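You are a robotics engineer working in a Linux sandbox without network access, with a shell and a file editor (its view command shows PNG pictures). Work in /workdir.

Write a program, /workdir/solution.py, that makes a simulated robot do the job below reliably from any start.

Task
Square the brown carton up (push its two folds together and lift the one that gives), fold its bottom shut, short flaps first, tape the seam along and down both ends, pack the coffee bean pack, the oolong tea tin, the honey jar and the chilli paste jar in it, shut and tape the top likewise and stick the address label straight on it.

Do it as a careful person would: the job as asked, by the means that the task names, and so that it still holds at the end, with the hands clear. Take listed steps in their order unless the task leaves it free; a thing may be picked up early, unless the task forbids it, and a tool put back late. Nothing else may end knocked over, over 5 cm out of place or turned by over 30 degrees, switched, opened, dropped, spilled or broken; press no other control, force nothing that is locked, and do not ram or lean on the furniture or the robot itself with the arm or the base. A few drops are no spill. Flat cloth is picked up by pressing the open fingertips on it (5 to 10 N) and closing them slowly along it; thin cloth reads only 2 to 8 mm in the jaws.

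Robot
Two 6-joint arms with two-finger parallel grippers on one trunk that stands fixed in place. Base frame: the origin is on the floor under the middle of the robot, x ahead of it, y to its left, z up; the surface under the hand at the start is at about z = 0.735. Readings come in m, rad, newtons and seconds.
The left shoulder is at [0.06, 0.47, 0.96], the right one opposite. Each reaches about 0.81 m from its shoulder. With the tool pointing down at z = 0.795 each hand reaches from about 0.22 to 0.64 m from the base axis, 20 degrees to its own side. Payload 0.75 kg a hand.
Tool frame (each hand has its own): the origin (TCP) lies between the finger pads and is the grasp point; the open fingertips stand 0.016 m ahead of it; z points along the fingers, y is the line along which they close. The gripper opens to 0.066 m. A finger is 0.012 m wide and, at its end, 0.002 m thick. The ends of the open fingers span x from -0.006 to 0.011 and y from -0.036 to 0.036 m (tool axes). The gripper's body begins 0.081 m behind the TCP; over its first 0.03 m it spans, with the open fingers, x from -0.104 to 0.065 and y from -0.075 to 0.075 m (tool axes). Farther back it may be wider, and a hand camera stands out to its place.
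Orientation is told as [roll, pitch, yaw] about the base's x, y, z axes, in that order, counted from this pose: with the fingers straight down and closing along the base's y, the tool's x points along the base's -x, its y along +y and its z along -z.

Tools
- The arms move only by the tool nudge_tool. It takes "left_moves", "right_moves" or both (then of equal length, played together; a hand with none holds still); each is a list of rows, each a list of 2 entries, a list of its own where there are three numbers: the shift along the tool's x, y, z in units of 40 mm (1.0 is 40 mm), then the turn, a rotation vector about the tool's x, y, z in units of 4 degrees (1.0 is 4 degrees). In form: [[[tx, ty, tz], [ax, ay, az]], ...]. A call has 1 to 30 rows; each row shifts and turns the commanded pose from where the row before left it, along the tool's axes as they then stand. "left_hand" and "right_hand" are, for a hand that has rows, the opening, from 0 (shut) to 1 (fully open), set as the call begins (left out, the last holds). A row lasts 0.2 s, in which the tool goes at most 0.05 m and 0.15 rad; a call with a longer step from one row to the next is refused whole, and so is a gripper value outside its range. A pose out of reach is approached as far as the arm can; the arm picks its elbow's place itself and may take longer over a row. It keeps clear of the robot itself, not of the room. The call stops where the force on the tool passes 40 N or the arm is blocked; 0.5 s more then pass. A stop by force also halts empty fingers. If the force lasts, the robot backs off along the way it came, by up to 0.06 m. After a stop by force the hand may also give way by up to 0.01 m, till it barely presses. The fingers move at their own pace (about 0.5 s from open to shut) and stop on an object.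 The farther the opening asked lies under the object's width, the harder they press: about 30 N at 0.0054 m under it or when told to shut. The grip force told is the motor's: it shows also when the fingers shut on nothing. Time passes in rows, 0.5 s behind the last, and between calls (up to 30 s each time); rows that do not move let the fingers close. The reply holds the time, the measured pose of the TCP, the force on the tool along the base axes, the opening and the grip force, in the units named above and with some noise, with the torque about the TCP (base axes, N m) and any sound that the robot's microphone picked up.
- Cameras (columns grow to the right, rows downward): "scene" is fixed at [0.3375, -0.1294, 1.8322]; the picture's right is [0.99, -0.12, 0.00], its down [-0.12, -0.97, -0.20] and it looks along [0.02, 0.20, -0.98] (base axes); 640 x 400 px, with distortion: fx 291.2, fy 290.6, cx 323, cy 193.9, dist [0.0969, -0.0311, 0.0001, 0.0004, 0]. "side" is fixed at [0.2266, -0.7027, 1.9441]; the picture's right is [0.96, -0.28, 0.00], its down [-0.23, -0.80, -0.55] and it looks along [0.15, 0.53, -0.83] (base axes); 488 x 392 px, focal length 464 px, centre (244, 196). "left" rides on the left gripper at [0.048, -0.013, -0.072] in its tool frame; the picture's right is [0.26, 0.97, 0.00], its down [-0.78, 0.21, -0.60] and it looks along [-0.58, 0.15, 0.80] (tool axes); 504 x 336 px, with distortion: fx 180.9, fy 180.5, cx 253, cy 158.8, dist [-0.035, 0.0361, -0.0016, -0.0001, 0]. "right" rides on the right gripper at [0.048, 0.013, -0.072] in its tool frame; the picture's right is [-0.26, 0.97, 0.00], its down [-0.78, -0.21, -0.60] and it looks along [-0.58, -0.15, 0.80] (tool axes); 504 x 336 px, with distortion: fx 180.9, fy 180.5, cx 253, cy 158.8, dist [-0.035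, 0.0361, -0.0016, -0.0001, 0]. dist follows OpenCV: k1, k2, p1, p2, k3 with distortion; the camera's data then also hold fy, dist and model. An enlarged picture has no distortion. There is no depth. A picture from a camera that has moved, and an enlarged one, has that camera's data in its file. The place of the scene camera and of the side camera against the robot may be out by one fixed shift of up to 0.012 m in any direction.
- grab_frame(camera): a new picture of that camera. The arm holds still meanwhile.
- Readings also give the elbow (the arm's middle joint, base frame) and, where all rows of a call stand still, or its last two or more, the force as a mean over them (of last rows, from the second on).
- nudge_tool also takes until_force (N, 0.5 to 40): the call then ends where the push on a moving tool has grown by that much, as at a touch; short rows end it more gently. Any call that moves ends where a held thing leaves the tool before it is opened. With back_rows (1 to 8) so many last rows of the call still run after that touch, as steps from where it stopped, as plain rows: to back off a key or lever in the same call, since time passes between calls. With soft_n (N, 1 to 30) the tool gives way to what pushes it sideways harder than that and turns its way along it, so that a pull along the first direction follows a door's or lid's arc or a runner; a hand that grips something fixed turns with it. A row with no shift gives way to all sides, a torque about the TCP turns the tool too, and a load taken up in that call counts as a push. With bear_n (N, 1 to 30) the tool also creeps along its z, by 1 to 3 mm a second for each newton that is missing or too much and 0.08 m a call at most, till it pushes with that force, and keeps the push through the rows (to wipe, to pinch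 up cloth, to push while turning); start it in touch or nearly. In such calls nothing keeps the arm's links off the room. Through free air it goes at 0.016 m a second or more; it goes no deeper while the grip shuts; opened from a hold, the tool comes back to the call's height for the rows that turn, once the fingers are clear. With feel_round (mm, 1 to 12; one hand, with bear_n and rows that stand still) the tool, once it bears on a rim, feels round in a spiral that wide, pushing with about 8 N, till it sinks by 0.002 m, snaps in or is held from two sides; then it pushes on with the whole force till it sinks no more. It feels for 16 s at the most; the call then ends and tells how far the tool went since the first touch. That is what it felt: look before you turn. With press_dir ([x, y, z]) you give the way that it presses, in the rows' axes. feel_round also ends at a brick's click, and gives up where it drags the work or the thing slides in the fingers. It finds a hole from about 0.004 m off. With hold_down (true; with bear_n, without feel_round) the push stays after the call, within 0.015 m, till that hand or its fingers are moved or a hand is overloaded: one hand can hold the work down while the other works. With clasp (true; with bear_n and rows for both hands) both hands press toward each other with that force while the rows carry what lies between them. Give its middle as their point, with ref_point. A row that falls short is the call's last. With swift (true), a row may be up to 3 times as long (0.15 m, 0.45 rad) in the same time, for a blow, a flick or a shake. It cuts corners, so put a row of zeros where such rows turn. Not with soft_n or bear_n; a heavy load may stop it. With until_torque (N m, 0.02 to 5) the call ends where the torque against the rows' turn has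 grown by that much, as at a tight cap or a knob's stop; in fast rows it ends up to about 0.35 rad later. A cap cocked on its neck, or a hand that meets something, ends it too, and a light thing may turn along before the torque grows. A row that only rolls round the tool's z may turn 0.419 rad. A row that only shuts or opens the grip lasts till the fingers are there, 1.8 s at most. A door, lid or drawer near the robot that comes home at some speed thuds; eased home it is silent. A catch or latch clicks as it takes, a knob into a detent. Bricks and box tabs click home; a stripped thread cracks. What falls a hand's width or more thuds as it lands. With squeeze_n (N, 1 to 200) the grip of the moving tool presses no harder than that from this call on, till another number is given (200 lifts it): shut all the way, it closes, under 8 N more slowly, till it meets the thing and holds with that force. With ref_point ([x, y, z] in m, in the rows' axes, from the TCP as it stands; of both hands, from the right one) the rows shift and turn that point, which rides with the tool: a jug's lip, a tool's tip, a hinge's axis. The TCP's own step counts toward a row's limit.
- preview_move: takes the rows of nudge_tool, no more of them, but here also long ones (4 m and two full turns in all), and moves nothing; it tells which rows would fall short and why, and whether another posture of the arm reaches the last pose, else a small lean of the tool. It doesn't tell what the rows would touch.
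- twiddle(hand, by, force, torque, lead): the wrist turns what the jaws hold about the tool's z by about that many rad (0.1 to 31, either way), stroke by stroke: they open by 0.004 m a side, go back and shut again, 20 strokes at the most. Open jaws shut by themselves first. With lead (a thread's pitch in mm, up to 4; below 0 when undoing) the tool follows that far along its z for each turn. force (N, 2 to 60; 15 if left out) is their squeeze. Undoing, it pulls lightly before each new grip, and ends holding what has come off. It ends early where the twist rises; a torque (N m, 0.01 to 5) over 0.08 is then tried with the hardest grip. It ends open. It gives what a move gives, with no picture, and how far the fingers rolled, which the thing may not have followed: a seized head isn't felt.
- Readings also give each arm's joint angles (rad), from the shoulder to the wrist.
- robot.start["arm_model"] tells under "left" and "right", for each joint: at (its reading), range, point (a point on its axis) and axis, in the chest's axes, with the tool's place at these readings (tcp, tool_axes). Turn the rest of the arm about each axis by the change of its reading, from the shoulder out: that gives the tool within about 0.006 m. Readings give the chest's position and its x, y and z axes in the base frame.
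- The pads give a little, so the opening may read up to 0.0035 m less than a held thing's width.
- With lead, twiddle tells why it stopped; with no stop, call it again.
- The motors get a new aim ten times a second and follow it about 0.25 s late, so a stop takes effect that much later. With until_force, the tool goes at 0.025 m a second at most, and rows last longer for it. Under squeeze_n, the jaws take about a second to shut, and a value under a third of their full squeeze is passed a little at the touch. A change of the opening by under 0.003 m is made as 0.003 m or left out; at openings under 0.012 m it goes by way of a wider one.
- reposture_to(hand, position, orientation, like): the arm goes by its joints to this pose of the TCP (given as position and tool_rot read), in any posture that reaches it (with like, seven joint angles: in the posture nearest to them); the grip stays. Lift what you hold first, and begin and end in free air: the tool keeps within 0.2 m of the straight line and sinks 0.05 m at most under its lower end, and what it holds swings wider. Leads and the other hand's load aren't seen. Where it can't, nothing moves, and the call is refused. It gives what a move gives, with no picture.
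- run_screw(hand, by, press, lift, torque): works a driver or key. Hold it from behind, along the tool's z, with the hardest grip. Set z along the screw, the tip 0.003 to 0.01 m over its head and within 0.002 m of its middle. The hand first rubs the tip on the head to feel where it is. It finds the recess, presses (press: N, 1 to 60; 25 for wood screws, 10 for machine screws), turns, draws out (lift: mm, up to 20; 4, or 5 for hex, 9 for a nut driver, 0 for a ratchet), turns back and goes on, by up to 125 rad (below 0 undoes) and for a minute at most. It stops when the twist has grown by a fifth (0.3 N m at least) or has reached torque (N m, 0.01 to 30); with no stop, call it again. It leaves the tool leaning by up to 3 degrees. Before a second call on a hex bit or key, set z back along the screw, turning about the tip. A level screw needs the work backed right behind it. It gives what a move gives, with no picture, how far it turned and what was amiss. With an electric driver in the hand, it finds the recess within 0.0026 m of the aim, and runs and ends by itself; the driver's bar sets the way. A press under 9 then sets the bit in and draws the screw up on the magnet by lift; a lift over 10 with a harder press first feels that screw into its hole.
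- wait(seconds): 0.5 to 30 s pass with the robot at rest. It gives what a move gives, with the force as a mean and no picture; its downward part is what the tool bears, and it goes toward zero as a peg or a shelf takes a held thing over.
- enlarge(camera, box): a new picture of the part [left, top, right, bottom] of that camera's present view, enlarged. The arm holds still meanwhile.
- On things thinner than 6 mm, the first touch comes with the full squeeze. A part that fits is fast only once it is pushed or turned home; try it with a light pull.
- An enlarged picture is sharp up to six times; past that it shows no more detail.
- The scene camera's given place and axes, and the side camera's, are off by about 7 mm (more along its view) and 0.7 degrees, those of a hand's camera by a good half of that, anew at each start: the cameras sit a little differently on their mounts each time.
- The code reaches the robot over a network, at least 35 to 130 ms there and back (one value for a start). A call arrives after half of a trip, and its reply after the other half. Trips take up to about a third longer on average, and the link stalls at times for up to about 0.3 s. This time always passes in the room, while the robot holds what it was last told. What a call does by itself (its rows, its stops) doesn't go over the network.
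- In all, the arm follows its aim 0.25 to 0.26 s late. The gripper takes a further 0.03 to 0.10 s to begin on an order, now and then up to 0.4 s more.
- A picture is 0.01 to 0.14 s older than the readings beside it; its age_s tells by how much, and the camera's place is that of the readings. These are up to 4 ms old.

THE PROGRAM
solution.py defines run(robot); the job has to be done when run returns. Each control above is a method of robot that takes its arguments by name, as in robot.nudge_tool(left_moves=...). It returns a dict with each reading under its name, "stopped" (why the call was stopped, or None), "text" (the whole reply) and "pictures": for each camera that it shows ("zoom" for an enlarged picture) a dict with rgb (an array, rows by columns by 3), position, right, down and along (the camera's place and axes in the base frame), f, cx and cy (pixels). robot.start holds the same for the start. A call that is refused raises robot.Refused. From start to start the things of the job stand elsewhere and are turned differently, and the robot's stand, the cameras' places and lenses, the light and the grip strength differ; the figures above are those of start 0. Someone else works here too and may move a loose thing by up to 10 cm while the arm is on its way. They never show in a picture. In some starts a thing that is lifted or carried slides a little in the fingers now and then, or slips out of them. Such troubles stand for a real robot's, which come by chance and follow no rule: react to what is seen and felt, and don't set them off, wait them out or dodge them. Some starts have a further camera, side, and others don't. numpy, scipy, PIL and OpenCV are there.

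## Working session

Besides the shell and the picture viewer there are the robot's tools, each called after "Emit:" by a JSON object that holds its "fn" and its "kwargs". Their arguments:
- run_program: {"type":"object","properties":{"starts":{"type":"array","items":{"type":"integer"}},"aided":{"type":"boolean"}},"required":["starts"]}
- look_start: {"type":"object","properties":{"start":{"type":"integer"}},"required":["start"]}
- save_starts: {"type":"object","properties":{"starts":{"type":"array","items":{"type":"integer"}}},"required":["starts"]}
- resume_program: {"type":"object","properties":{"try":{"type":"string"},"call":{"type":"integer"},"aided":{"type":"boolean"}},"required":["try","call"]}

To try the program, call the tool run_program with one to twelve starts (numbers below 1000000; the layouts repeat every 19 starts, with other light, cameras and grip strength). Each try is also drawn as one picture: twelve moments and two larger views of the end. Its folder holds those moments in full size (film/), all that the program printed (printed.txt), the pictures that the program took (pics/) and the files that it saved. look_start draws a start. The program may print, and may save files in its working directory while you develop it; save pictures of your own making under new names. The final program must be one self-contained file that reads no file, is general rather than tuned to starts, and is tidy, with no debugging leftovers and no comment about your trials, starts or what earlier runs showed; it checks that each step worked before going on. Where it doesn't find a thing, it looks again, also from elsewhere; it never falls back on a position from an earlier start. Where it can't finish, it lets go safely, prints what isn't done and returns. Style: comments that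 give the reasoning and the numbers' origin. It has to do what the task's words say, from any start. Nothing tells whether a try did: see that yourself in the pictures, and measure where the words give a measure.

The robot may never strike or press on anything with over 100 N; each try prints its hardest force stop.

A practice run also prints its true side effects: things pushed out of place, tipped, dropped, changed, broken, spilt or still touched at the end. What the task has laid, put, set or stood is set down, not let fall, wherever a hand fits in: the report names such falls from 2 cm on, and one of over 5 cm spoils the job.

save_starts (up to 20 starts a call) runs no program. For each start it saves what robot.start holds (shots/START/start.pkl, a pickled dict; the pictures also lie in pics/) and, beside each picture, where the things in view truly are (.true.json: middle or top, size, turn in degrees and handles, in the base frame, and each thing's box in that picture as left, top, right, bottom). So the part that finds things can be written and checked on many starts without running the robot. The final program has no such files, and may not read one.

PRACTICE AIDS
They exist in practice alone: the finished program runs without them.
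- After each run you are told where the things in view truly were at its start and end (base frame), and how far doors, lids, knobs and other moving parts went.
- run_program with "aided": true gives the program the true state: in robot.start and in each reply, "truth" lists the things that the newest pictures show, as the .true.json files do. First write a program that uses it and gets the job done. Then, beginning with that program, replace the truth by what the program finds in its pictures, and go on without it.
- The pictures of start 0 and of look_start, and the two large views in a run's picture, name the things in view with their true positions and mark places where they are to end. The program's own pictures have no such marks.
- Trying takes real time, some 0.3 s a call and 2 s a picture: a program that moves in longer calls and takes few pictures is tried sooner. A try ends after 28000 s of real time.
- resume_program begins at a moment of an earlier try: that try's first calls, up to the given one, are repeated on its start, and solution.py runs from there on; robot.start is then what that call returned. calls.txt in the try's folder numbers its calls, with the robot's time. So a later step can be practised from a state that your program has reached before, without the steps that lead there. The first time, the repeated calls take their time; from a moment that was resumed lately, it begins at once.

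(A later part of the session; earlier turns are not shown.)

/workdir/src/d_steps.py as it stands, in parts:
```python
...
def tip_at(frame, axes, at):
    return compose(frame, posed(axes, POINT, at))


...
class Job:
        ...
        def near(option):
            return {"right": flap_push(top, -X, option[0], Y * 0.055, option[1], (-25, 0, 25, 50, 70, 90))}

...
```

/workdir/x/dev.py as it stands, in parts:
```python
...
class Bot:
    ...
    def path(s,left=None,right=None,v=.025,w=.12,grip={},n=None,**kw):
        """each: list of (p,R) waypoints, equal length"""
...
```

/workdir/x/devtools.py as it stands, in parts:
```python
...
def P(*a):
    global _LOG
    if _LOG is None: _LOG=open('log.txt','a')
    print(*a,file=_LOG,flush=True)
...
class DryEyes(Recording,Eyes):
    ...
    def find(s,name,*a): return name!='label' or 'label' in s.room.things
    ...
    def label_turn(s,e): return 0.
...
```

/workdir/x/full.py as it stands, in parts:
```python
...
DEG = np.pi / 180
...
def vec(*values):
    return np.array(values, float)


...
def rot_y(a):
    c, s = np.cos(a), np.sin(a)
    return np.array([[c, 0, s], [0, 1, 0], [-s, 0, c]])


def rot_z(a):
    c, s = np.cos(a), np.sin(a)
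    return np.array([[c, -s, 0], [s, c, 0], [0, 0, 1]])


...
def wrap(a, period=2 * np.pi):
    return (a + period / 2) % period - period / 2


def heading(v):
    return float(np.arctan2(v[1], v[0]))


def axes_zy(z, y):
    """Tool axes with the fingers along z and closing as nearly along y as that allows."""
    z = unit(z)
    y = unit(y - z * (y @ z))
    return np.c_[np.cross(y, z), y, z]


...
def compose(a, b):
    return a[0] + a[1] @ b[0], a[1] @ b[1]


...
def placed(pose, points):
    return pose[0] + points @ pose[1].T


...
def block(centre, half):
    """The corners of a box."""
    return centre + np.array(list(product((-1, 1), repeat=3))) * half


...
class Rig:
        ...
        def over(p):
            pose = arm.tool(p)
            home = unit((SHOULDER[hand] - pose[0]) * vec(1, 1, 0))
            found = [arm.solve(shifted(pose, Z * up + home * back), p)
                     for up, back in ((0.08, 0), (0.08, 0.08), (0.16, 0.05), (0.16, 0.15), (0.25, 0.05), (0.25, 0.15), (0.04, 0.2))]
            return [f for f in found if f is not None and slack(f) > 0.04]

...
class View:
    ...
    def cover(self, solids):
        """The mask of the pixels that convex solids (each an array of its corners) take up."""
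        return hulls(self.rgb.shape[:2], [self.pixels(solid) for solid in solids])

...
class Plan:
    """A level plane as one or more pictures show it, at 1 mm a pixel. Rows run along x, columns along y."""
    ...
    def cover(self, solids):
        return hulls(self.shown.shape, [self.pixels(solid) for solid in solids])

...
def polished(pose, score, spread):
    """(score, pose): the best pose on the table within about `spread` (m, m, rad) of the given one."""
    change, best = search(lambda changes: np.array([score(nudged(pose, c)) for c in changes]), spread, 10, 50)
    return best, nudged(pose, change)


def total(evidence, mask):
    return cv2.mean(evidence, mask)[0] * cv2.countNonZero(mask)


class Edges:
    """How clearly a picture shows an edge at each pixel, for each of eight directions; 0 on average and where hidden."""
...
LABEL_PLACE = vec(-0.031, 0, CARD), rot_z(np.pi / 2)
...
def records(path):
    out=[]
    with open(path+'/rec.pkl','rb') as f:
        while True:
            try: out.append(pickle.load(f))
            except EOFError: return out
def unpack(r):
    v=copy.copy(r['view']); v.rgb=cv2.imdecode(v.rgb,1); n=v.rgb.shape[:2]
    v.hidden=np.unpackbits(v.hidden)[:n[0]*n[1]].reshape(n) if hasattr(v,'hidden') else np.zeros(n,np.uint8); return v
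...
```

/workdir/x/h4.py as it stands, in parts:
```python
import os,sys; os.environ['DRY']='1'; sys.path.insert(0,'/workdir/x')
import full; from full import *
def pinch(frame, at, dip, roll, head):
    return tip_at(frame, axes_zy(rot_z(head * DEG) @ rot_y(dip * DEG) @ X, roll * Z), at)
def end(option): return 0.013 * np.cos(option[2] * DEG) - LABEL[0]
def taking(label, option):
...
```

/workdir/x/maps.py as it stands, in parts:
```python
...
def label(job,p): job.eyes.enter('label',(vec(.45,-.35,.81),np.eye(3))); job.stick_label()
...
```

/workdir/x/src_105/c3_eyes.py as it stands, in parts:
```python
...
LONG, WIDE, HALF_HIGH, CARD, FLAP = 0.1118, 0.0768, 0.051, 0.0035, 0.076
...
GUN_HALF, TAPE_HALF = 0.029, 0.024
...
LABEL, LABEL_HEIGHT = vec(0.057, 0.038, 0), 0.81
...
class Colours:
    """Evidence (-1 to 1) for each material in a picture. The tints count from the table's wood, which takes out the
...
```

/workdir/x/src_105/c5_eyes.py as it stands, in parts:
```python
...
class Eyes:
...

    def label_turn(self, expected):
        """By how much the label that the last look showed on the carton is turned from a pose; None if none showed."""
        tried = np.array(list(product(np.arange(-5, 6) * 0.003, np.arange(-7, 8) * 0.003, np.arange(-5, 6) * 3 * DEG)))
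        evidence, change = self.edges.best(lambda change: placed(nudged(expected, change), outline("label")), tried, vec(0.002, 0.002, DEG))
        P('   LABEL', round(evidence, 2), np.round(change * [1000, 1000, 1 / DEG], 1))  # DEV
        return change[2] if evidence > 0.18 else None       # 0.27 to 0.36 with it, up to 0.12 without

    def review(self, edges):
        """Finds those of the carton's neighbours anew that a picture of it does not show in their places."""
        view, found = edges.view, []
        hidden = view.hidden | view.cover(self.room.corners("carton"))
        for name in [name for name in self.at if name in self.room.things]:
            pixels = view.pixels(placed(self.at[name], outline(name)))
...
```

View /workdir/v/m.png

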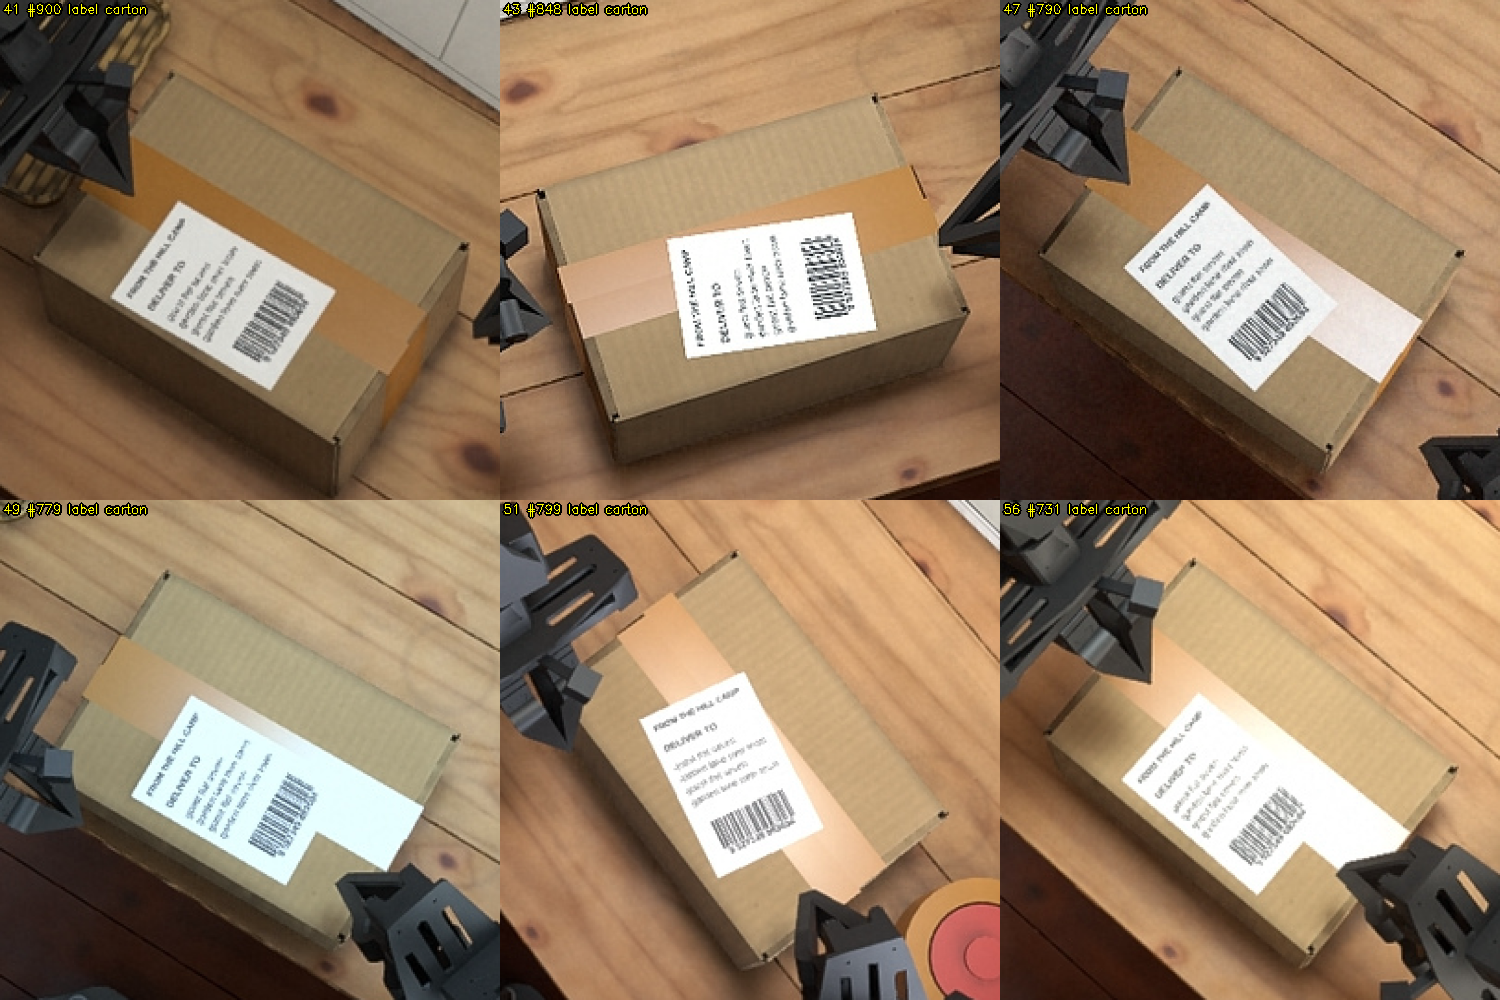

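```bash
cd /workdir && sed -n 1,175p src/c4_carton.py; grep -n "class Edges" -A75 src/c1_view.py
```

```text
# -------------------------------------------------------------------- carton
# The carton's frame lies in the middle of the hinges of the long flaps that are worked on: z out of that end, y along
# the seam, to the left. A flap is named by the axis that points out of its wall; its angle (degrees) counts inward.

OUTS = (X, -X, Y, -Y)


def hinge(out):
    return out * vec(WIDE, LONG, 0) - Z * 0.005 * abs(out[1])      # the short flaps' hinges lie 5 mm lower


def on_flap(out, angle, r, off=0.005):
    """The point r from a flap's hinge and `off` out of its middle plane."""
    c, s = np.cos(angle * DEG), np.sin(angle * DEG)
    return hinge(out) + (Z * c - out * s) * r + (Z * s + out * c) * off


def with_flap(out, angle, pose):
    """A pose that has turned with a flap by the angle."""
    turn = rot(np.cross(out, Z) * angle * DEG)
    return hinge(out) + turn @ (pose[0] - hinge(out)), turn @ pose[1]


def at_rest(angle):
    """The angle to which a flap springs back: its crease is elastic for 11 degrees, and keeps 0.46 of a wide bend."""
    return np.sign(angle) * np.clip(abs(angle) - 11, 0, 0.46 * abs(angle))


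class Carton(NamedTuple):
    top: tuple                  # the pose of its frame
    skew: float = 0             # by how many degrees the short walls lean, their +x ends to the right
    upper: tuple = (0,) * 4     # the flaps' angles at that end, in the order of OUTS
    lower: tuple = (0,) * 4     # and at the other end
    taped: bool = False         # whether tape covers the upper seam; the long flaps then show as far as its edges

    def panels(self):
        """The four walls, the upper flaps and the lower ones: (pose in the carton's frame, half sizes) of each.

        A panel's x is its normal, its z points away from the carton's middle. The creases lie on the inner faces."""
        walls, upper, lower = [], [], []
        lean = rot_z(-self.skew * DEG)
        for out, up, low in zip(OUTS, self.upper, self.lower):
            axes = (np.eye(3) if out[0] else lean) @ rot_z(heading(out))
            middle = (lean @ out * 0.075 if out[0] else out * 0.11) + axes[:, 0] * CARD / 2 - Z * HALF_HIGH
            length, high = (LONG if out[0] else WIDE) - CARD / 4, HALF_HIGH + hinge(out)[2]
            walls.append(((middle, axes), vec(CARD / 2, length, high)))
            for flaps, angle, sense in ((upper, up, 1), (lower, low, -1)):
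                turned = axes * vec(1, sense, sense) @ rot_y(-angle * DEG)
                half = (FLAP - TAPE_HALF * (self.taped and flaps is upper and out[0] != 0)) / 2
                flaps.append(((middle + Z * sense * high + turned[:, 2] * half, turned), vec(CARD / 2, length - 0.002, half)))
        return walls + upper + lower

    def changed(self, change):
        """The carton shifted by change[:2] (mm), and with change[2:] (degrees) added to heading, skew and upper flaps."""
        skew = self.skew + change[3]
        at, axes = nudged(compose(self.top, (-Z * HALF_HIGH, np.eye(3))), (change[0] / 1000, change[1] / 1000, change[2] * DEG))
        if self.lies():
            at[2] = TABLE + CARD + 0.075 * np.cos(skew * DEG)
        return self._replace(top=posed(axes, -Z * HALF_HIGH, at), skew=skew, upper=tuple(self.upper + np.asarray(change[4:])))

    def boxes(self):
        return [(compose(self.top, pose), half, 0) for pose, half in self.panels()]

    def lies(self):
        return self.top[1][2, 2] < 0.5

    def lid(self):
        """The level frame in the middle of its upper side, and that side's half sizes."""
        if self.lies():
            return compose(self.left_fold(), (vec(0, -0.111 - 0.15 * np.sin(self.skew * DEG), 2 * WIDE), np.eye(3))), vec(HALF_HIGH + FLAP, LONG, 0)
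        return self.top, vec(WIDE + CARD / 2, LONG + CARD / 2, 0)

    def flat(self):
        """Of a flat carton: the frame in its middle."""
        return compose(self.left_fold(), (Z * FLAT[2] - Y * FLAT[1], np.eye(3)))

    def left_fold(self):
        """Of a lying carton: the frame on the table in the middle of its lower left edge."""
        at = place(self.top, vec(0, 0.111 + 0.075 * np.sin(self.skew * DEG), -HALF_HIGH))
        return vec(*at[:2], TABLE), rot_z(heading(self.top[1][:, 1]) - np.pi / 2)


def lying_at(fold, skew):
    """The frame and skew of a carton that lies with its lower left edge there."""
    at = vec(-HALF_HIGH, -0.111 - 0.075 * np.sin(skew * DEG), CARD + 0.075 * np.cos(skew * DEG))
    return {"top": compose(fold, (at, rot_y(-np.pi / 2))), "skew": skew}


def flat_carton(middle):
    return Carton(**lying_at(compose(middle, (Y * FLAT[1] - Z * FLAT[2], np.eye(3))), 88))


class Tracker(Edges):
    """Fits the carton's edges to a picture. Its shaded walls have the wood's colour, but its edges always show."""

    STEPS = np.linspace(-0.875, 0.875, 8)
    # Points on a panel, in its half sizes: along the hinge, the free edge and both sides, then over the face.
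    MARKS = np.array([(0, y, z) for z, y in product((-1, 1), STEPS)] + [(0, y, z) for y, z in product((-1, 1), STEPS)]
                     + [(0, y, z) for y, z in product(STEPS, (-0.7, 0, 0.7))])

    def __init__(self, view, wood):
        super().__init__(view)
        card = blur(Colours(view.rgb, wood).card, 2) * self.open
        self.fine, self.coarse = np.r_[self.fine, [card]], np.r_[self.coarse, [card]]

    def marks(self, carton):
        """The pixels of all panels' points."""
        return self.view.pixels(np.array([placed(pose, self.MARKS * half) for pose, half, _ in carton.boxes()]))

    def model(self, carton):
        """For the points of all panels: their pixels, the layer of evidence that they count in, and their weights."""
        boxes, eye = carton.boxes(), self.view.pose[0]
        points = np.array([placed(pose, self.MARKS * half) for pose, half, _ in boxes])
        pixels, shown = self.view.pixels(points), points[..., 2] > TABLE - 0.003
        for (at, axes), half, _ in boxes:
            own, seer = (points - at) @ axes, (eye - at) @ axes
            crossing = own + (seer - own) * (own[..., :1] / (own[..., :1] - seer[0] + 1e-9))
            shown &= ~((own[..., 0] * np.sign(seer[0]) < -0.003) & (np.abs(crossing[..., 1:]) < half[1:] + 0.001).all(-1))
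        ways, lengths = self.courses(pixels[:, :32].reshape(12, 4, 8, 2))
        # A hinge shows the more the farther its flap is bent, and it is the flap's to count. Two walls share a corner.
        lengths[:, 0] *= np.r_[np.zeros(4), np.minimum(np.abs(np.r_[carton.upper, carton.lower]) / 40, 1)][:, None]
        lengths[:4, 1:] *= vec(0, 0.5, 0.5)[:, None]
        # Card that faces upward has a colour of its own; a level flap counts as much as 150 pixels of edge.
        level = np.array([pose[1][2, 0] ** 2 * half[1] * half[2] * 1500 for pose, half, _ in boxes])
        weights = np.c_[lengths.reshape(12, 32), np.repeat(level[:, None], 24, 1)] * shown
        return pixels, np.c_[ways.reshape(12, 32), np.full((12, 24), self.WAYS)], weights

    def linear(self, carton, layers, count):
        """A score for arrays of small changes to the first `count` of a carton's numbers."""
        pixels, ways, weights = self.model(carton)
        used = weights > 0
        slopes = np.array([(self.marks(carton.changed(change)) - pixels)[used] for change in np.eye(8)[:count]])
        return lambda changes: self.read(layers, pixels[used] + np.tensordot(changes, slopes, 1), ways[used]) @ weights[used]

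    def refined(self, carton, spread, layers):
        change, best = search(self.linear(carton, layers, len(spread)), spread)
        return best, carton.changed(np.r_[change, np.zeros(8 - len(spread))])

    def with_flaps(self, carton, within):
        """The carton with each upper flap at the angle that fits best, up to `within` degrees from its own.

        A flap's edge looks the same at two angles. But a free flap rests between -36 and 54 degrees, and only a short
        one can lie lower, under the long ones."""
        changes, fits = np.arange(-within, within + 1, 4), []
        for change in changes:
            tried = carton.changed(np.r_[0, 0, 0, 0, [change] * 4])
            pixels, ways, weights = self.model(tried)
            beyond = np.abs(np.clip(tried.upper, -36, (54, 54, 90, 90)) - tried.upper)
            fits.append((self.read(self.fine, pixels, ways) * weights)[4:8].sum(1) - 0.3 * abs(change) - 10 * beyond)
        return carton.changed(np.r_[0, 0, 0, 0, changes[np.argmax(fits, axis=0)]])

    def quality(self, carton):
        """The mean evidence along the carton's edges in sight: 0.16 to 0.4 where it truly is, 0 at a chance place."""
        pixels, ways, weights = (part[:, :32] for part in self.model(carton))
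        in_sight = (self.read(self.open[None], pixels, 0) * weights).sum()
        return float((self.read(self.fine, pixels, ways) * weights).sum() / max(in_sight, weights.sum() / 4))

    def fit(self, guess, reach, turn, skews=(0,), flaps=0):
        """(quality, carton): the best fit up to `reach` mm and `turn` degrees from the guess."""
        shifts = np.array(list(product(range(-reach, reach + 1, 4), repeat=2)))
        found = []
        for yaw, skew in product(range(-turn, turn + 1, 3), skews):
            carton = guess.changed(vec(0, 0, yaw, skew, 0, 0, 0, 0))
            scores = self.linear(carton, self.coarse, 2)(shifts)
            found.append((scores.max(), carton.changed(np.r_[shifts[scores.argmax()], np.zeros(6)])))
        fits = []
        for _, carton in sorted(found, key=lambda pair: -pair[0])[:3]:
            carton = self.refined(carton, (3, 3, 1.5, 3), self.coarse)[1]
            if flaps:
                carton = self.with_flaps(carton, flaps)
            fits.append(self.refined(carton, (1.5, 1.5, 0.7, 1.5) + (2,) * 4 * bool(flaps), self.fine))
        carton = max(fits, key=lambda pair: pair[0])[1]
        return self.quality(carton), carton
156:class Edges:
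157-    """How clearly a picture shows an edge at each pixel, for each of eight directions; 0 on average and where hidden."""
158-
159-    WAYS = 8
160-
161-    def __init__(self, view):
162-        self.view = view
163-        light, warm, yellow = tints(view.rgb)
164-        image = blur(np.dstack([light, 4 * warm, 1.5 * yellow]), 1)
165-        slopes = [cv2.Sobel(image, -1, *order) / 8 for order in ((1, 0), (0, 1))]
166-        self.open = np.float32(1 - view.hidden)
167-        self.open[[0, -1]] = self.open[:, [0, -1]] = 0
168-        edges = []
169-        y, x = np.mgrid[-7:8, -7:8]
170-        for angle in np.arange(self.WAYS) * np.pi / self.WAYS:
171-            # The slope across a line adds up along it, while grain and print cancel.
172-            c, s = np.cos(angle), np.sin(angle)
173-            line = np.exp(-(x * c + y * s) ** 2 / 32 - (y * c - x * s) ** 2 / 0.5)
174-            across = cv2.filter2D(np.float32(c * slopes[1] - s * slopes[0]), -1, line / line.sum())
175-            strength = np.sqrt((across * across).sum(-1))
176-            edges.append(strength / (strength + 0.03))
177-        self.fine = np.array([(edge - blur(edge, 8)) * self.open for edge in edges])
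178-        wide = [blur(cv2.dilate(edge, np.ones((3, 3))), 1.5) for edge in edges]
179-        self.coarse = np.array([(edge - blur(edge, 8)) * self.open for edge in wide])
180-
181-    def courses(self, pixels):
182-        """For points along lines (the last axis but one): the lines' directions there, and the lengths between them."""
183-        sides = np.gradient(pixels, axis=-2)
184-        ways = np.round(np.arctan2(sides[..., 1], sides[..., 0]) / np.pi * self.WAYS).astype(int) % self.WAYS
185-        return ways, np.minimum(np.linalg.norm(sides, axis=-1), 50)
186-
187-    @staticmethod
188-    def read(layers, pixels, ways):
189-        column, row = (np.clip(np.int32(pixels[..., i] + 0.5), 0, layers.shape[2 - i] - 1) for i in (0, 1))
190-        return layers[ways, row, column]
191-
192-    def along(self, layers, lines):
193-        """The mean evidence along the parts in sight of lines in the room: an array (..., line, point, 3)."""
194-        pixels = self.view.pixels(lines)
195-        ways, lengths = self.courses(pixels)
196-        in_sight = (self.read(self.open[None], pixels, 0) * lengths).sum((-1, -2))
197-        return (self.read(layers, pixels, ways) * lengths).sum((-1, -2)) / (in_sight + 20)
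198-
199-    def best(self, lines_of, tried, spread):
200-        """(evidence, numbers): the numbers, near one of those tried, for which lines_of(numbers) fit best."""
201-        found = []
202-        for index in np.argsort(-self.along(self.coarse, np.array([lines_of(numbers) for numbers in tried])))[:3]:
203-            numbers = tried[index]
204-            for layers, steps in ((self.coarse, spread), (self.fine, spread / 2)):
205-                lines = lines_of(numbers)
206-                slopes = np.array([lines_of(numbers + step) - lines for step in np.diag(steps)])
207-                change, value = search(lambda c: self.along(layers, lines + np.tensordot(c, slopes, 1)) - 0.0003 * (c * c).sum(1),
208-                                       np.ones(len(steps)))
209-                numbers = numbers + change * steps
210-            found.append((value, numbers))
211-        return max(found, key=lambda pair: pair[0])
```

```bash
cd /workdir && cp -r src x/src_105b 2>/dev/null; python3 - <<'EOF'
import sys; sys.path.insert(0,'/workdir/x'); from sub import sub
sub('src/c5_eyes.py','    def label_turn(self, expected):<<>>    def review(self, edges):','''    def label_turn(self, expected):
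        """By how much the label that the last look showed on the carton is turned from a pose; None if none showed.

        Only its part on the bare flap counts: glare can make the tape as white as it is."""
        plan = Plan([self.edges.view], expected[0], (0.1, 0.1))
        bare = plan.shown & ~plan.cover([placed(self.carton.top, block(Z * CARD, vec(TAPE_HALF + 0.006, LONG, 0)))])
        white = paper(plan, self.wood) * bare
        area, pose = polished(expected, lambda p: total(white, plan.cover([placed(p, block(0, LABEL))])), (0.004, 0.004, 0.1))
        P('   LABEL', round(area), np.round((pose[0] - expected[0]) * 1000), round(wrap(heading(pose[1][:, 0]) - heading(expected[1][:, 0])) / DEG, 1))  # DEV
        return wrap(heading(pose[1][:, 0]) - heading(expected[1][:, 0])) if area > 1000 else None       # of 4400 square mm

''')
sub('src/c3_eyes.py','def find_label(views<<>>    score, pose = plan.find(white','''def paper(plan, wood):
    """Evidence for white paper, its print closed over."""
    return cv2.morphologyEx(Colours(plan.rgb, wood).white, cv2.MORPH_CLOSE, np.ones((9, 9), np.uint8))


def find_label(views, wood, near, reach):
    plan = Plan(views, vec(*near[:2], LABEL_HEIGHT), reach)
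    white = paper(plan, wood)
''')
sub('src/d_steps.py','''            return tip_at(frame, axes_zy(rot_z(head * DEG) @ rot_y(dip * DEG) @ X, roll * Z), at)
''','''            # A hand that comes from the side is turned in the plane of its pads: out of it, it would twist the label.
            return tip_at(frame, rot_y(dip * DEG) @ rot_z(head * DEG) @ axes_zy(X, roll * Z), at)
''')
EOF
python3 build.py - ; cat x/ds.py; sed -n 1,30p x/h3.py; sed -i 's/axes_zy(rot_z(head \* DEG) @ rot_y(dip \* DEG) @ X, roll \* Z)/rot_y(dip*DEG)@rot_z(head*DEG)@axes_zy(X,roll*Z)/' x/h4.py; grep -n "def records" -A32 x/devtools.py
```

```text
import sys; sys.path.insert(0,'/workdir/x')
from full import *
import collections
def dataset(runs=None):
    out=[]
    for d in sorted(glob.glob('/workdir/runs/*/rec.pkl')):
        run=d.split('/')[-2]
        if runs and not any(run.startswith(r) for r in runs): continue
        try: rs=records(os.path.dirname(d))
        except Exception as e: print(run,e); continue
        for r in rs: r['run']=run; out.append(r)
    return out
if __name__=='__main__':
    D=dataset(); c=collections.Counter((r['step'],r['kind'],r['name'] if r['kind']!='note' else '') for r in D)
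    for k,v in sorted(c.items()): print(k,v,end='; ')
    print(collections.Counter(r['run'] for r in D))
import sys; sys.path.insert(0,'/workdir/x')
from ds import *
class E(Eyes):
    def __init__(s,r): s.carton,s.others,s.corner,s.room=r['guess'],r['others'],vec(.2,0,0),Room()
    def told(s,name,view,score,pose,wide,more=''): s.out=score,pose,more
    def review(s,e): pass
for run in sys.argv[1:]:
  last=None
  for r in records('/workdir/runs/'+run):
    if r['kind']=='look' and r['name']=='carton' and r['true'] and not r['guess'].lies() and (not r['guess'].taped):
        fix=lambda c:c._replace(upper=tuple(np.clip(c.upper,-36,(54,54,90,90)))) if c.upper[0]!=90 else c
        r['guess']=fix(r['guess']); r['others']=[fix(o) for o in r['others']]
        e=E(r); e.find_carton(unpack(r),r['wide'],r['wood']); q,c,more=e.out; err=cerr(c,r)
        if '!!' in err or q<.21: print(run[9:],r['n'],r['step'],'WIDE'*r['wide'],more,np.round(c.upper).astype(int),err)
91:def records(path):
92-    out=[]
93-    with open(path+'/rec.pkl','rb') as f:
94-        while True:
95-            try: out.append(pickle.load(f))
96-            except EOFError: return out
97-def unpack(r):
98-    v=copy.copy(r['view']); v.rgb=cv2.imdecode(v.rgb,1); n=v.rgb.shape[:2]
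99-    v.hidden=np.unpackbits(v.hidden)[:n[0]*n[1]].reshape(n) if hasattr(v,'hidden') else np.zeros(n,np.uint8); return v
100-class Recording:
101-    "mix-in: notes, records and checkpoints"
102-    step=''
103-    def record(s,kind,name,view,**more):
104-        rig=s.rig; T=rig.robot.truth; true,known=true_carton(T,s.carton) if T else (None,None)
105-        r=dict(kind=kind,name=name,step=s.step,n=rig.robot.n,view=pack_view(view),T=T,guess=s.carton,true=true,known=known,at=dict(s.at),wood=s.wood,
106-               tools={h:rig.pose(h) for h in HANDS},q={h:rig.joints(h)+rig.arms[h].offset for h in HANDS},w={h:rig.width(h) for h in HANDS},load=len(rig.arms['right'].load),**more)
107-        with open('rec.pkl','ab') as f: pickle.dump(r,f)
108-        return r
109-    def carton_view(s): return s.cameras.zoom(place(s.carton.top,-Z*.04),.24)
110-    def note(s,tag,skew=None):
111-        if DRY: return
112-        rig=s.rig; r=s.record('note',tag,s.carton_view()); t=f"   > #{rig.robot.n} {tag}: "+(show(r['true']) if r['true'] else '?')
113-        if tag.startswith('label') and 'address label' in r['T']: l=r['T']['address label']; t+=f" label {l['centre']} {l['yaw']} {l['tilt']} {l['foot_top_z']}"
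114-        if s.step in [n.split()[0] for n in GOODS]: t+=str([(l['centre'],l['yaw'],l['tilt']) for n,l in r['T'].items() if n.startswith(s.step)])
115-        P(t,*[np.round(rig.miss(h)*1000).astype(int) for h in HANDS],[rig.width(h) for h in HANDS])
116-        if skew is not None and r['true'] and abs(r['true'].skew-skew)>15: raise Trouble('DEV: not opened')
117-    def stage(s,name):
118-        if DRY: return
119-        job=s.job; rb=s.rig.robot; s.rig.robot=None; ed,s.edges=s.edges,None
120-        pickle.dump((job,rb.n,list(FRAME)),open(f'ck_{name}.pkl','wb')); s.rig.robot=rb; s.edges=ed; P('CK',name,rb.n,'t',s.rig.reading['time'],'MB',resource.getrusage(0).ru_maxrss//1024,'cpu',round(time.process_time()))
121-def cerr(c,r):
122-    true=r['true']
123-    if not true: return 'no truth'
```

```bash
cd /workdir && cat > x/h5.py <<'EOF'
import sys; sys.path.insert(0,'/workdir/x')
from ds import *
class E(Eyes):
    def __init__(s,r): s.carton,s.wood=r['true'] or r['guess'],r['wood']
for run in sys.argv[1:]:
  for r in records('/workdir/runs/'+run):
    if r['kind']=='look' and r['name']=='carton' and r['step'] in('label','smooth','back'):
        e=E(r); e.edges=Edges(unpack(r)); l=r['T'].get('address label') if r['T'] else None
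        print(run[9:],r['n'],r['step'],l and (l['centre'],round(l['yaw']-heading(e.carton.top[1][:,0])/DEG,1)),end=' ',flush=True)
        e.label_turn(compose(e.carton.top,LABEL_PLACE))
EOF
cd /tmp && python3 /workdir/x/h5.py 105_start41 105_start43 105_start47 105_start49 105_start51 105_start56 2>&1 | cut -c1-150; cd /workdir; sed -i 's/^dips=.*/dips=(35,42)/; s/^    t=.*/    t=[max(rig.merit("right",taking(lab,(d,r,h)),("label","left","right"),.032)[0] for r in (1,-1)) for h in (0,-20,20,-35,35,-50,50) for d in dips]/; s/^    l=.*/    l=[max(rig.merit("right",laying(to,(d,r,h)),("carton","left","right"),0)[0] for r in (1,-1)) for h in (0,-20,20,-35,35,-50,50) for d in dips]/' x/h4.py; python3 x/h4.py
```

```text
41 880 label ([0.3789, -0.4576, 0.942], np.float64(-81.4)) 41 900 label ([0.3743, 0.0125, 0.841], np.float64(1.8)) 43 827 label ([0.417, -0.414, 0.939
[0.057 0.038 0.   ]
0 [ 0.46 -0.39] 1 [0.4  0.02] take  1.0  0.7  1.0  1.0  1.0  1.0  1.0  1.0  1.0  1.0  1.0  1.0  1.0  1.0  lay  1.0  1.0  0.7  0.4  1.0  1.0  0.4  0.3  1.0  1.0  1.0  1.0  0.5  0.5
1 [ 0.38 -0.45] 0 [0.4  0.02] take -9.0 -9.0 -0.3  0.6 -0.4  0.6 -0.3  1.0 -0.4  1.0 -0.2  1.0 -0.3  1.0  lay  1.0  1.0  0.7  0.4  1.0  1.0  0.4  0.3  1.0  1.0  1.0  1.0  0.5  0.5
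2 [ 0.44 -0.39] 0 [ 0.4  -0.01] take  1.0  0.9  1.0  1.0  1.0  1.0  1.0  1.0  1.0  1.0  0.5  1.0  1.0  1.0  lay  1.0  1.0  1.0  0.7  1.0  1.0  0.4 -9.0  1.0  1.0  1.0  1.0  1.0  1.0
3 [ 0.4  -0.47] 0 [ 0.4  -0.01] take  0.1 -9.0  0.1  1.0  0.2  1.0  0.0  1.0  0.0  1.0  0.6  1.0  0.7  1.0  lay  1.0  1.0  1.0  0.7  1.0  1.0  0.4 -9.0  1.0  1.0  1.0  1.0  1.0  1.0
4 [ 0.39 -0.44] 0 [ 0.4  -0.01] take -9.0 -9.0 -0.2  0.7 -0.2  0.7 -0.3  1.0 -0.3  1.0 -0.1  1.0 -0.1  1.0  lay  1.0  1.0  1.0  0.7  1.0  1.0  0.4 -9.0  1.0  1.0  1.0  1.0  1.0  1.0
5 [ 0.46 -0.4 ] 0 [0.4  0.02] take  1.0  0.8  1.0  1.0  1.0  1.0  1.0  1.0  1.0  1.0  0.9  1.0  1.0  1.0  lay  1.0  1.0  0.7  0.4  1.0  1.0  0.4  0.3  1.0  1.0  1.0  1.0  0.5  0.5
6 [ 0.45 -0.25] 1 [0.4  0.12] take  1.0  1.0  1.0  1.0  1.0  0.3  1.0  1.0  1.0  1.0  1.0  1.0  1.0  1.0  lay  1.0  1.0  0.2 -9.0  1.0  1.0  0.6  0.7  0.5  0.3  1.0  1.0 -9.0 -9.0
7 [ 0.41 -0.35] -1 [0.4  0.05] take  0.7  1.0  0.6  1.0  0.5  0.3  0.4  1.0  0.3  1.0  1.0  1.0  1.0  1.0  lay  1.0  1.0  0.5  0.2  1.0  1.0  0.4  0.4  1.0  1.0  1.0  1.0 -9.0 -9.0
8 [ 0.38 -0.3 ] -1 [0.4  0.06] take -0.8  0.1 -0.3  0.6 -0.4  0.5 -0.3  1.0 -0.5  0.9 -0.1  1.0 -0.4  0.9  lay  1.0  1.0  0.5 -9.0  1.0  1.0  0.4  0.5  1.0  1.0  1.0  1.0 -9.0 -9.0
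9 [ 0.52 -0.48] 0 [0.42 0.01] take  0.7 -9.0  1.0  1.0  1.0  1.0  1.0  1.0  1.0  1.0  0.7  1.0  1.0  1.0  lay  1.0  1.0  1.0  0.6  1.0  1.0  0.2 -9.0  1.0  1.0  1.0  1.0  0.2 -9.0
10 [ 0.43 -0.3 ] 0 [0.4  0.09] take  1.0  1.0  1.0  1.0  1.0  0.2  1.0  1.0  1.0  1.0  0.7  1.0  1.0  1.0  lay  1.0  1.0  0.3 -9.0  1.0  1.0  0.5  0.6  0.9  0.8  1.0  1.0 -9.0 -9.0
11 [ 0.48 -0.47] 0 [ 0.4  -0.01] take  0.8 -9.0  1.0  1.0  1.0  1.0  1.0  1.0  1.0  1.0  0.5  1.0  1.0  1.0  lay  1.0  1.0  1.0  0.7  1.0  1.0  0.4 -9.0  1.0  1.0  1.0  1.0  1.0  1.0
12 [ 0.47 -0.28] 0 [0.4  0.09] take  1.0  1.0  1.0  1.0  1.0 -9.0  1.0  1.0  1.0  1.0  0.7  1.0  1.0  1.0  lay  1.0  1.0  0.3 -9.0  1.0  1.0  0.5  0.6  0.9  0.8  1.0  1.0 -9.0 -9.0
13 [ 0.4  -0.24] 0 [0.4  0.12] take  0.1  1.0  0.2  1.0  0.2  1.0  0.1  1.0  0.0  1.0  0.8  1.0  0.6  1.0  lay  1.0  1.0  0.2 -9.0  1.0  1.0  0.6  0.7  0.4 -9.0  1.0  1.0 -9.0 -9.0
14 [ 0.42 -0.39] 1 [0.4  0.02] take  1.0  1.0  1.0  1.0  0.8  1.0  0.9  1.0  1.0  1.0  1.0  1.0  1.0  1.0  lay  1.0  1.0  0.7  0.4  1.0  1.0  0.4  0.3  1.0  1.0  1.0  1.0  0.5  0.5
15 [ 0.46 -0.32] 0 [0.4  0.05] take  1.0  1.0  1.0  1.0  1.0  0.2  1.0  1.0  1.0  1.0  0.3  1.0  1.0  1.0  lay  1.0  1.0  0.5  0.2  1.0  1.0  0.4  0.4  1.0  1.0  1.0  1.0 -9.0 -9.0
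16 [ 0.44 -0.33] 0 [0.4  0.03] take  1.0  1.0  1.0  1.0  1.0  0.3  1.0  1.0  1.0  1.0  0.6  1.0  1.0  1.0  lay  1.0  1.0  0.7  0.4  1.0  1.0  0.4  0.3  1.0  1.0  1.0  1.0  0.4  0.4
17 [ 0.44 -0.4 ] 1 [0.4  0.02] take  1.0  0.7  1.0  1.0  1.0  1.0  1.0  1.0  1.0  1.0  1.0  1.0  1.0  1.0  lay  1.0  1.0  0.7  0.4  1.0  1.0  0.4  0.3  1.0  1.0  1.0  1.0  0.5  0.5
18 [ 0.41 -0.3 ] 0 [0.4  0.09] take  0.8  1.0  0.8  1.0  0.9  0.2  0.6  1.0  0.6  1.0  1.0  1.0  1.0  1.0  lay  1.0  1.0  0.3 -9.0  1.0  1.0  0.5  0.6  0.9  0.8  1.0  1.0 -9.0 -9.0
```

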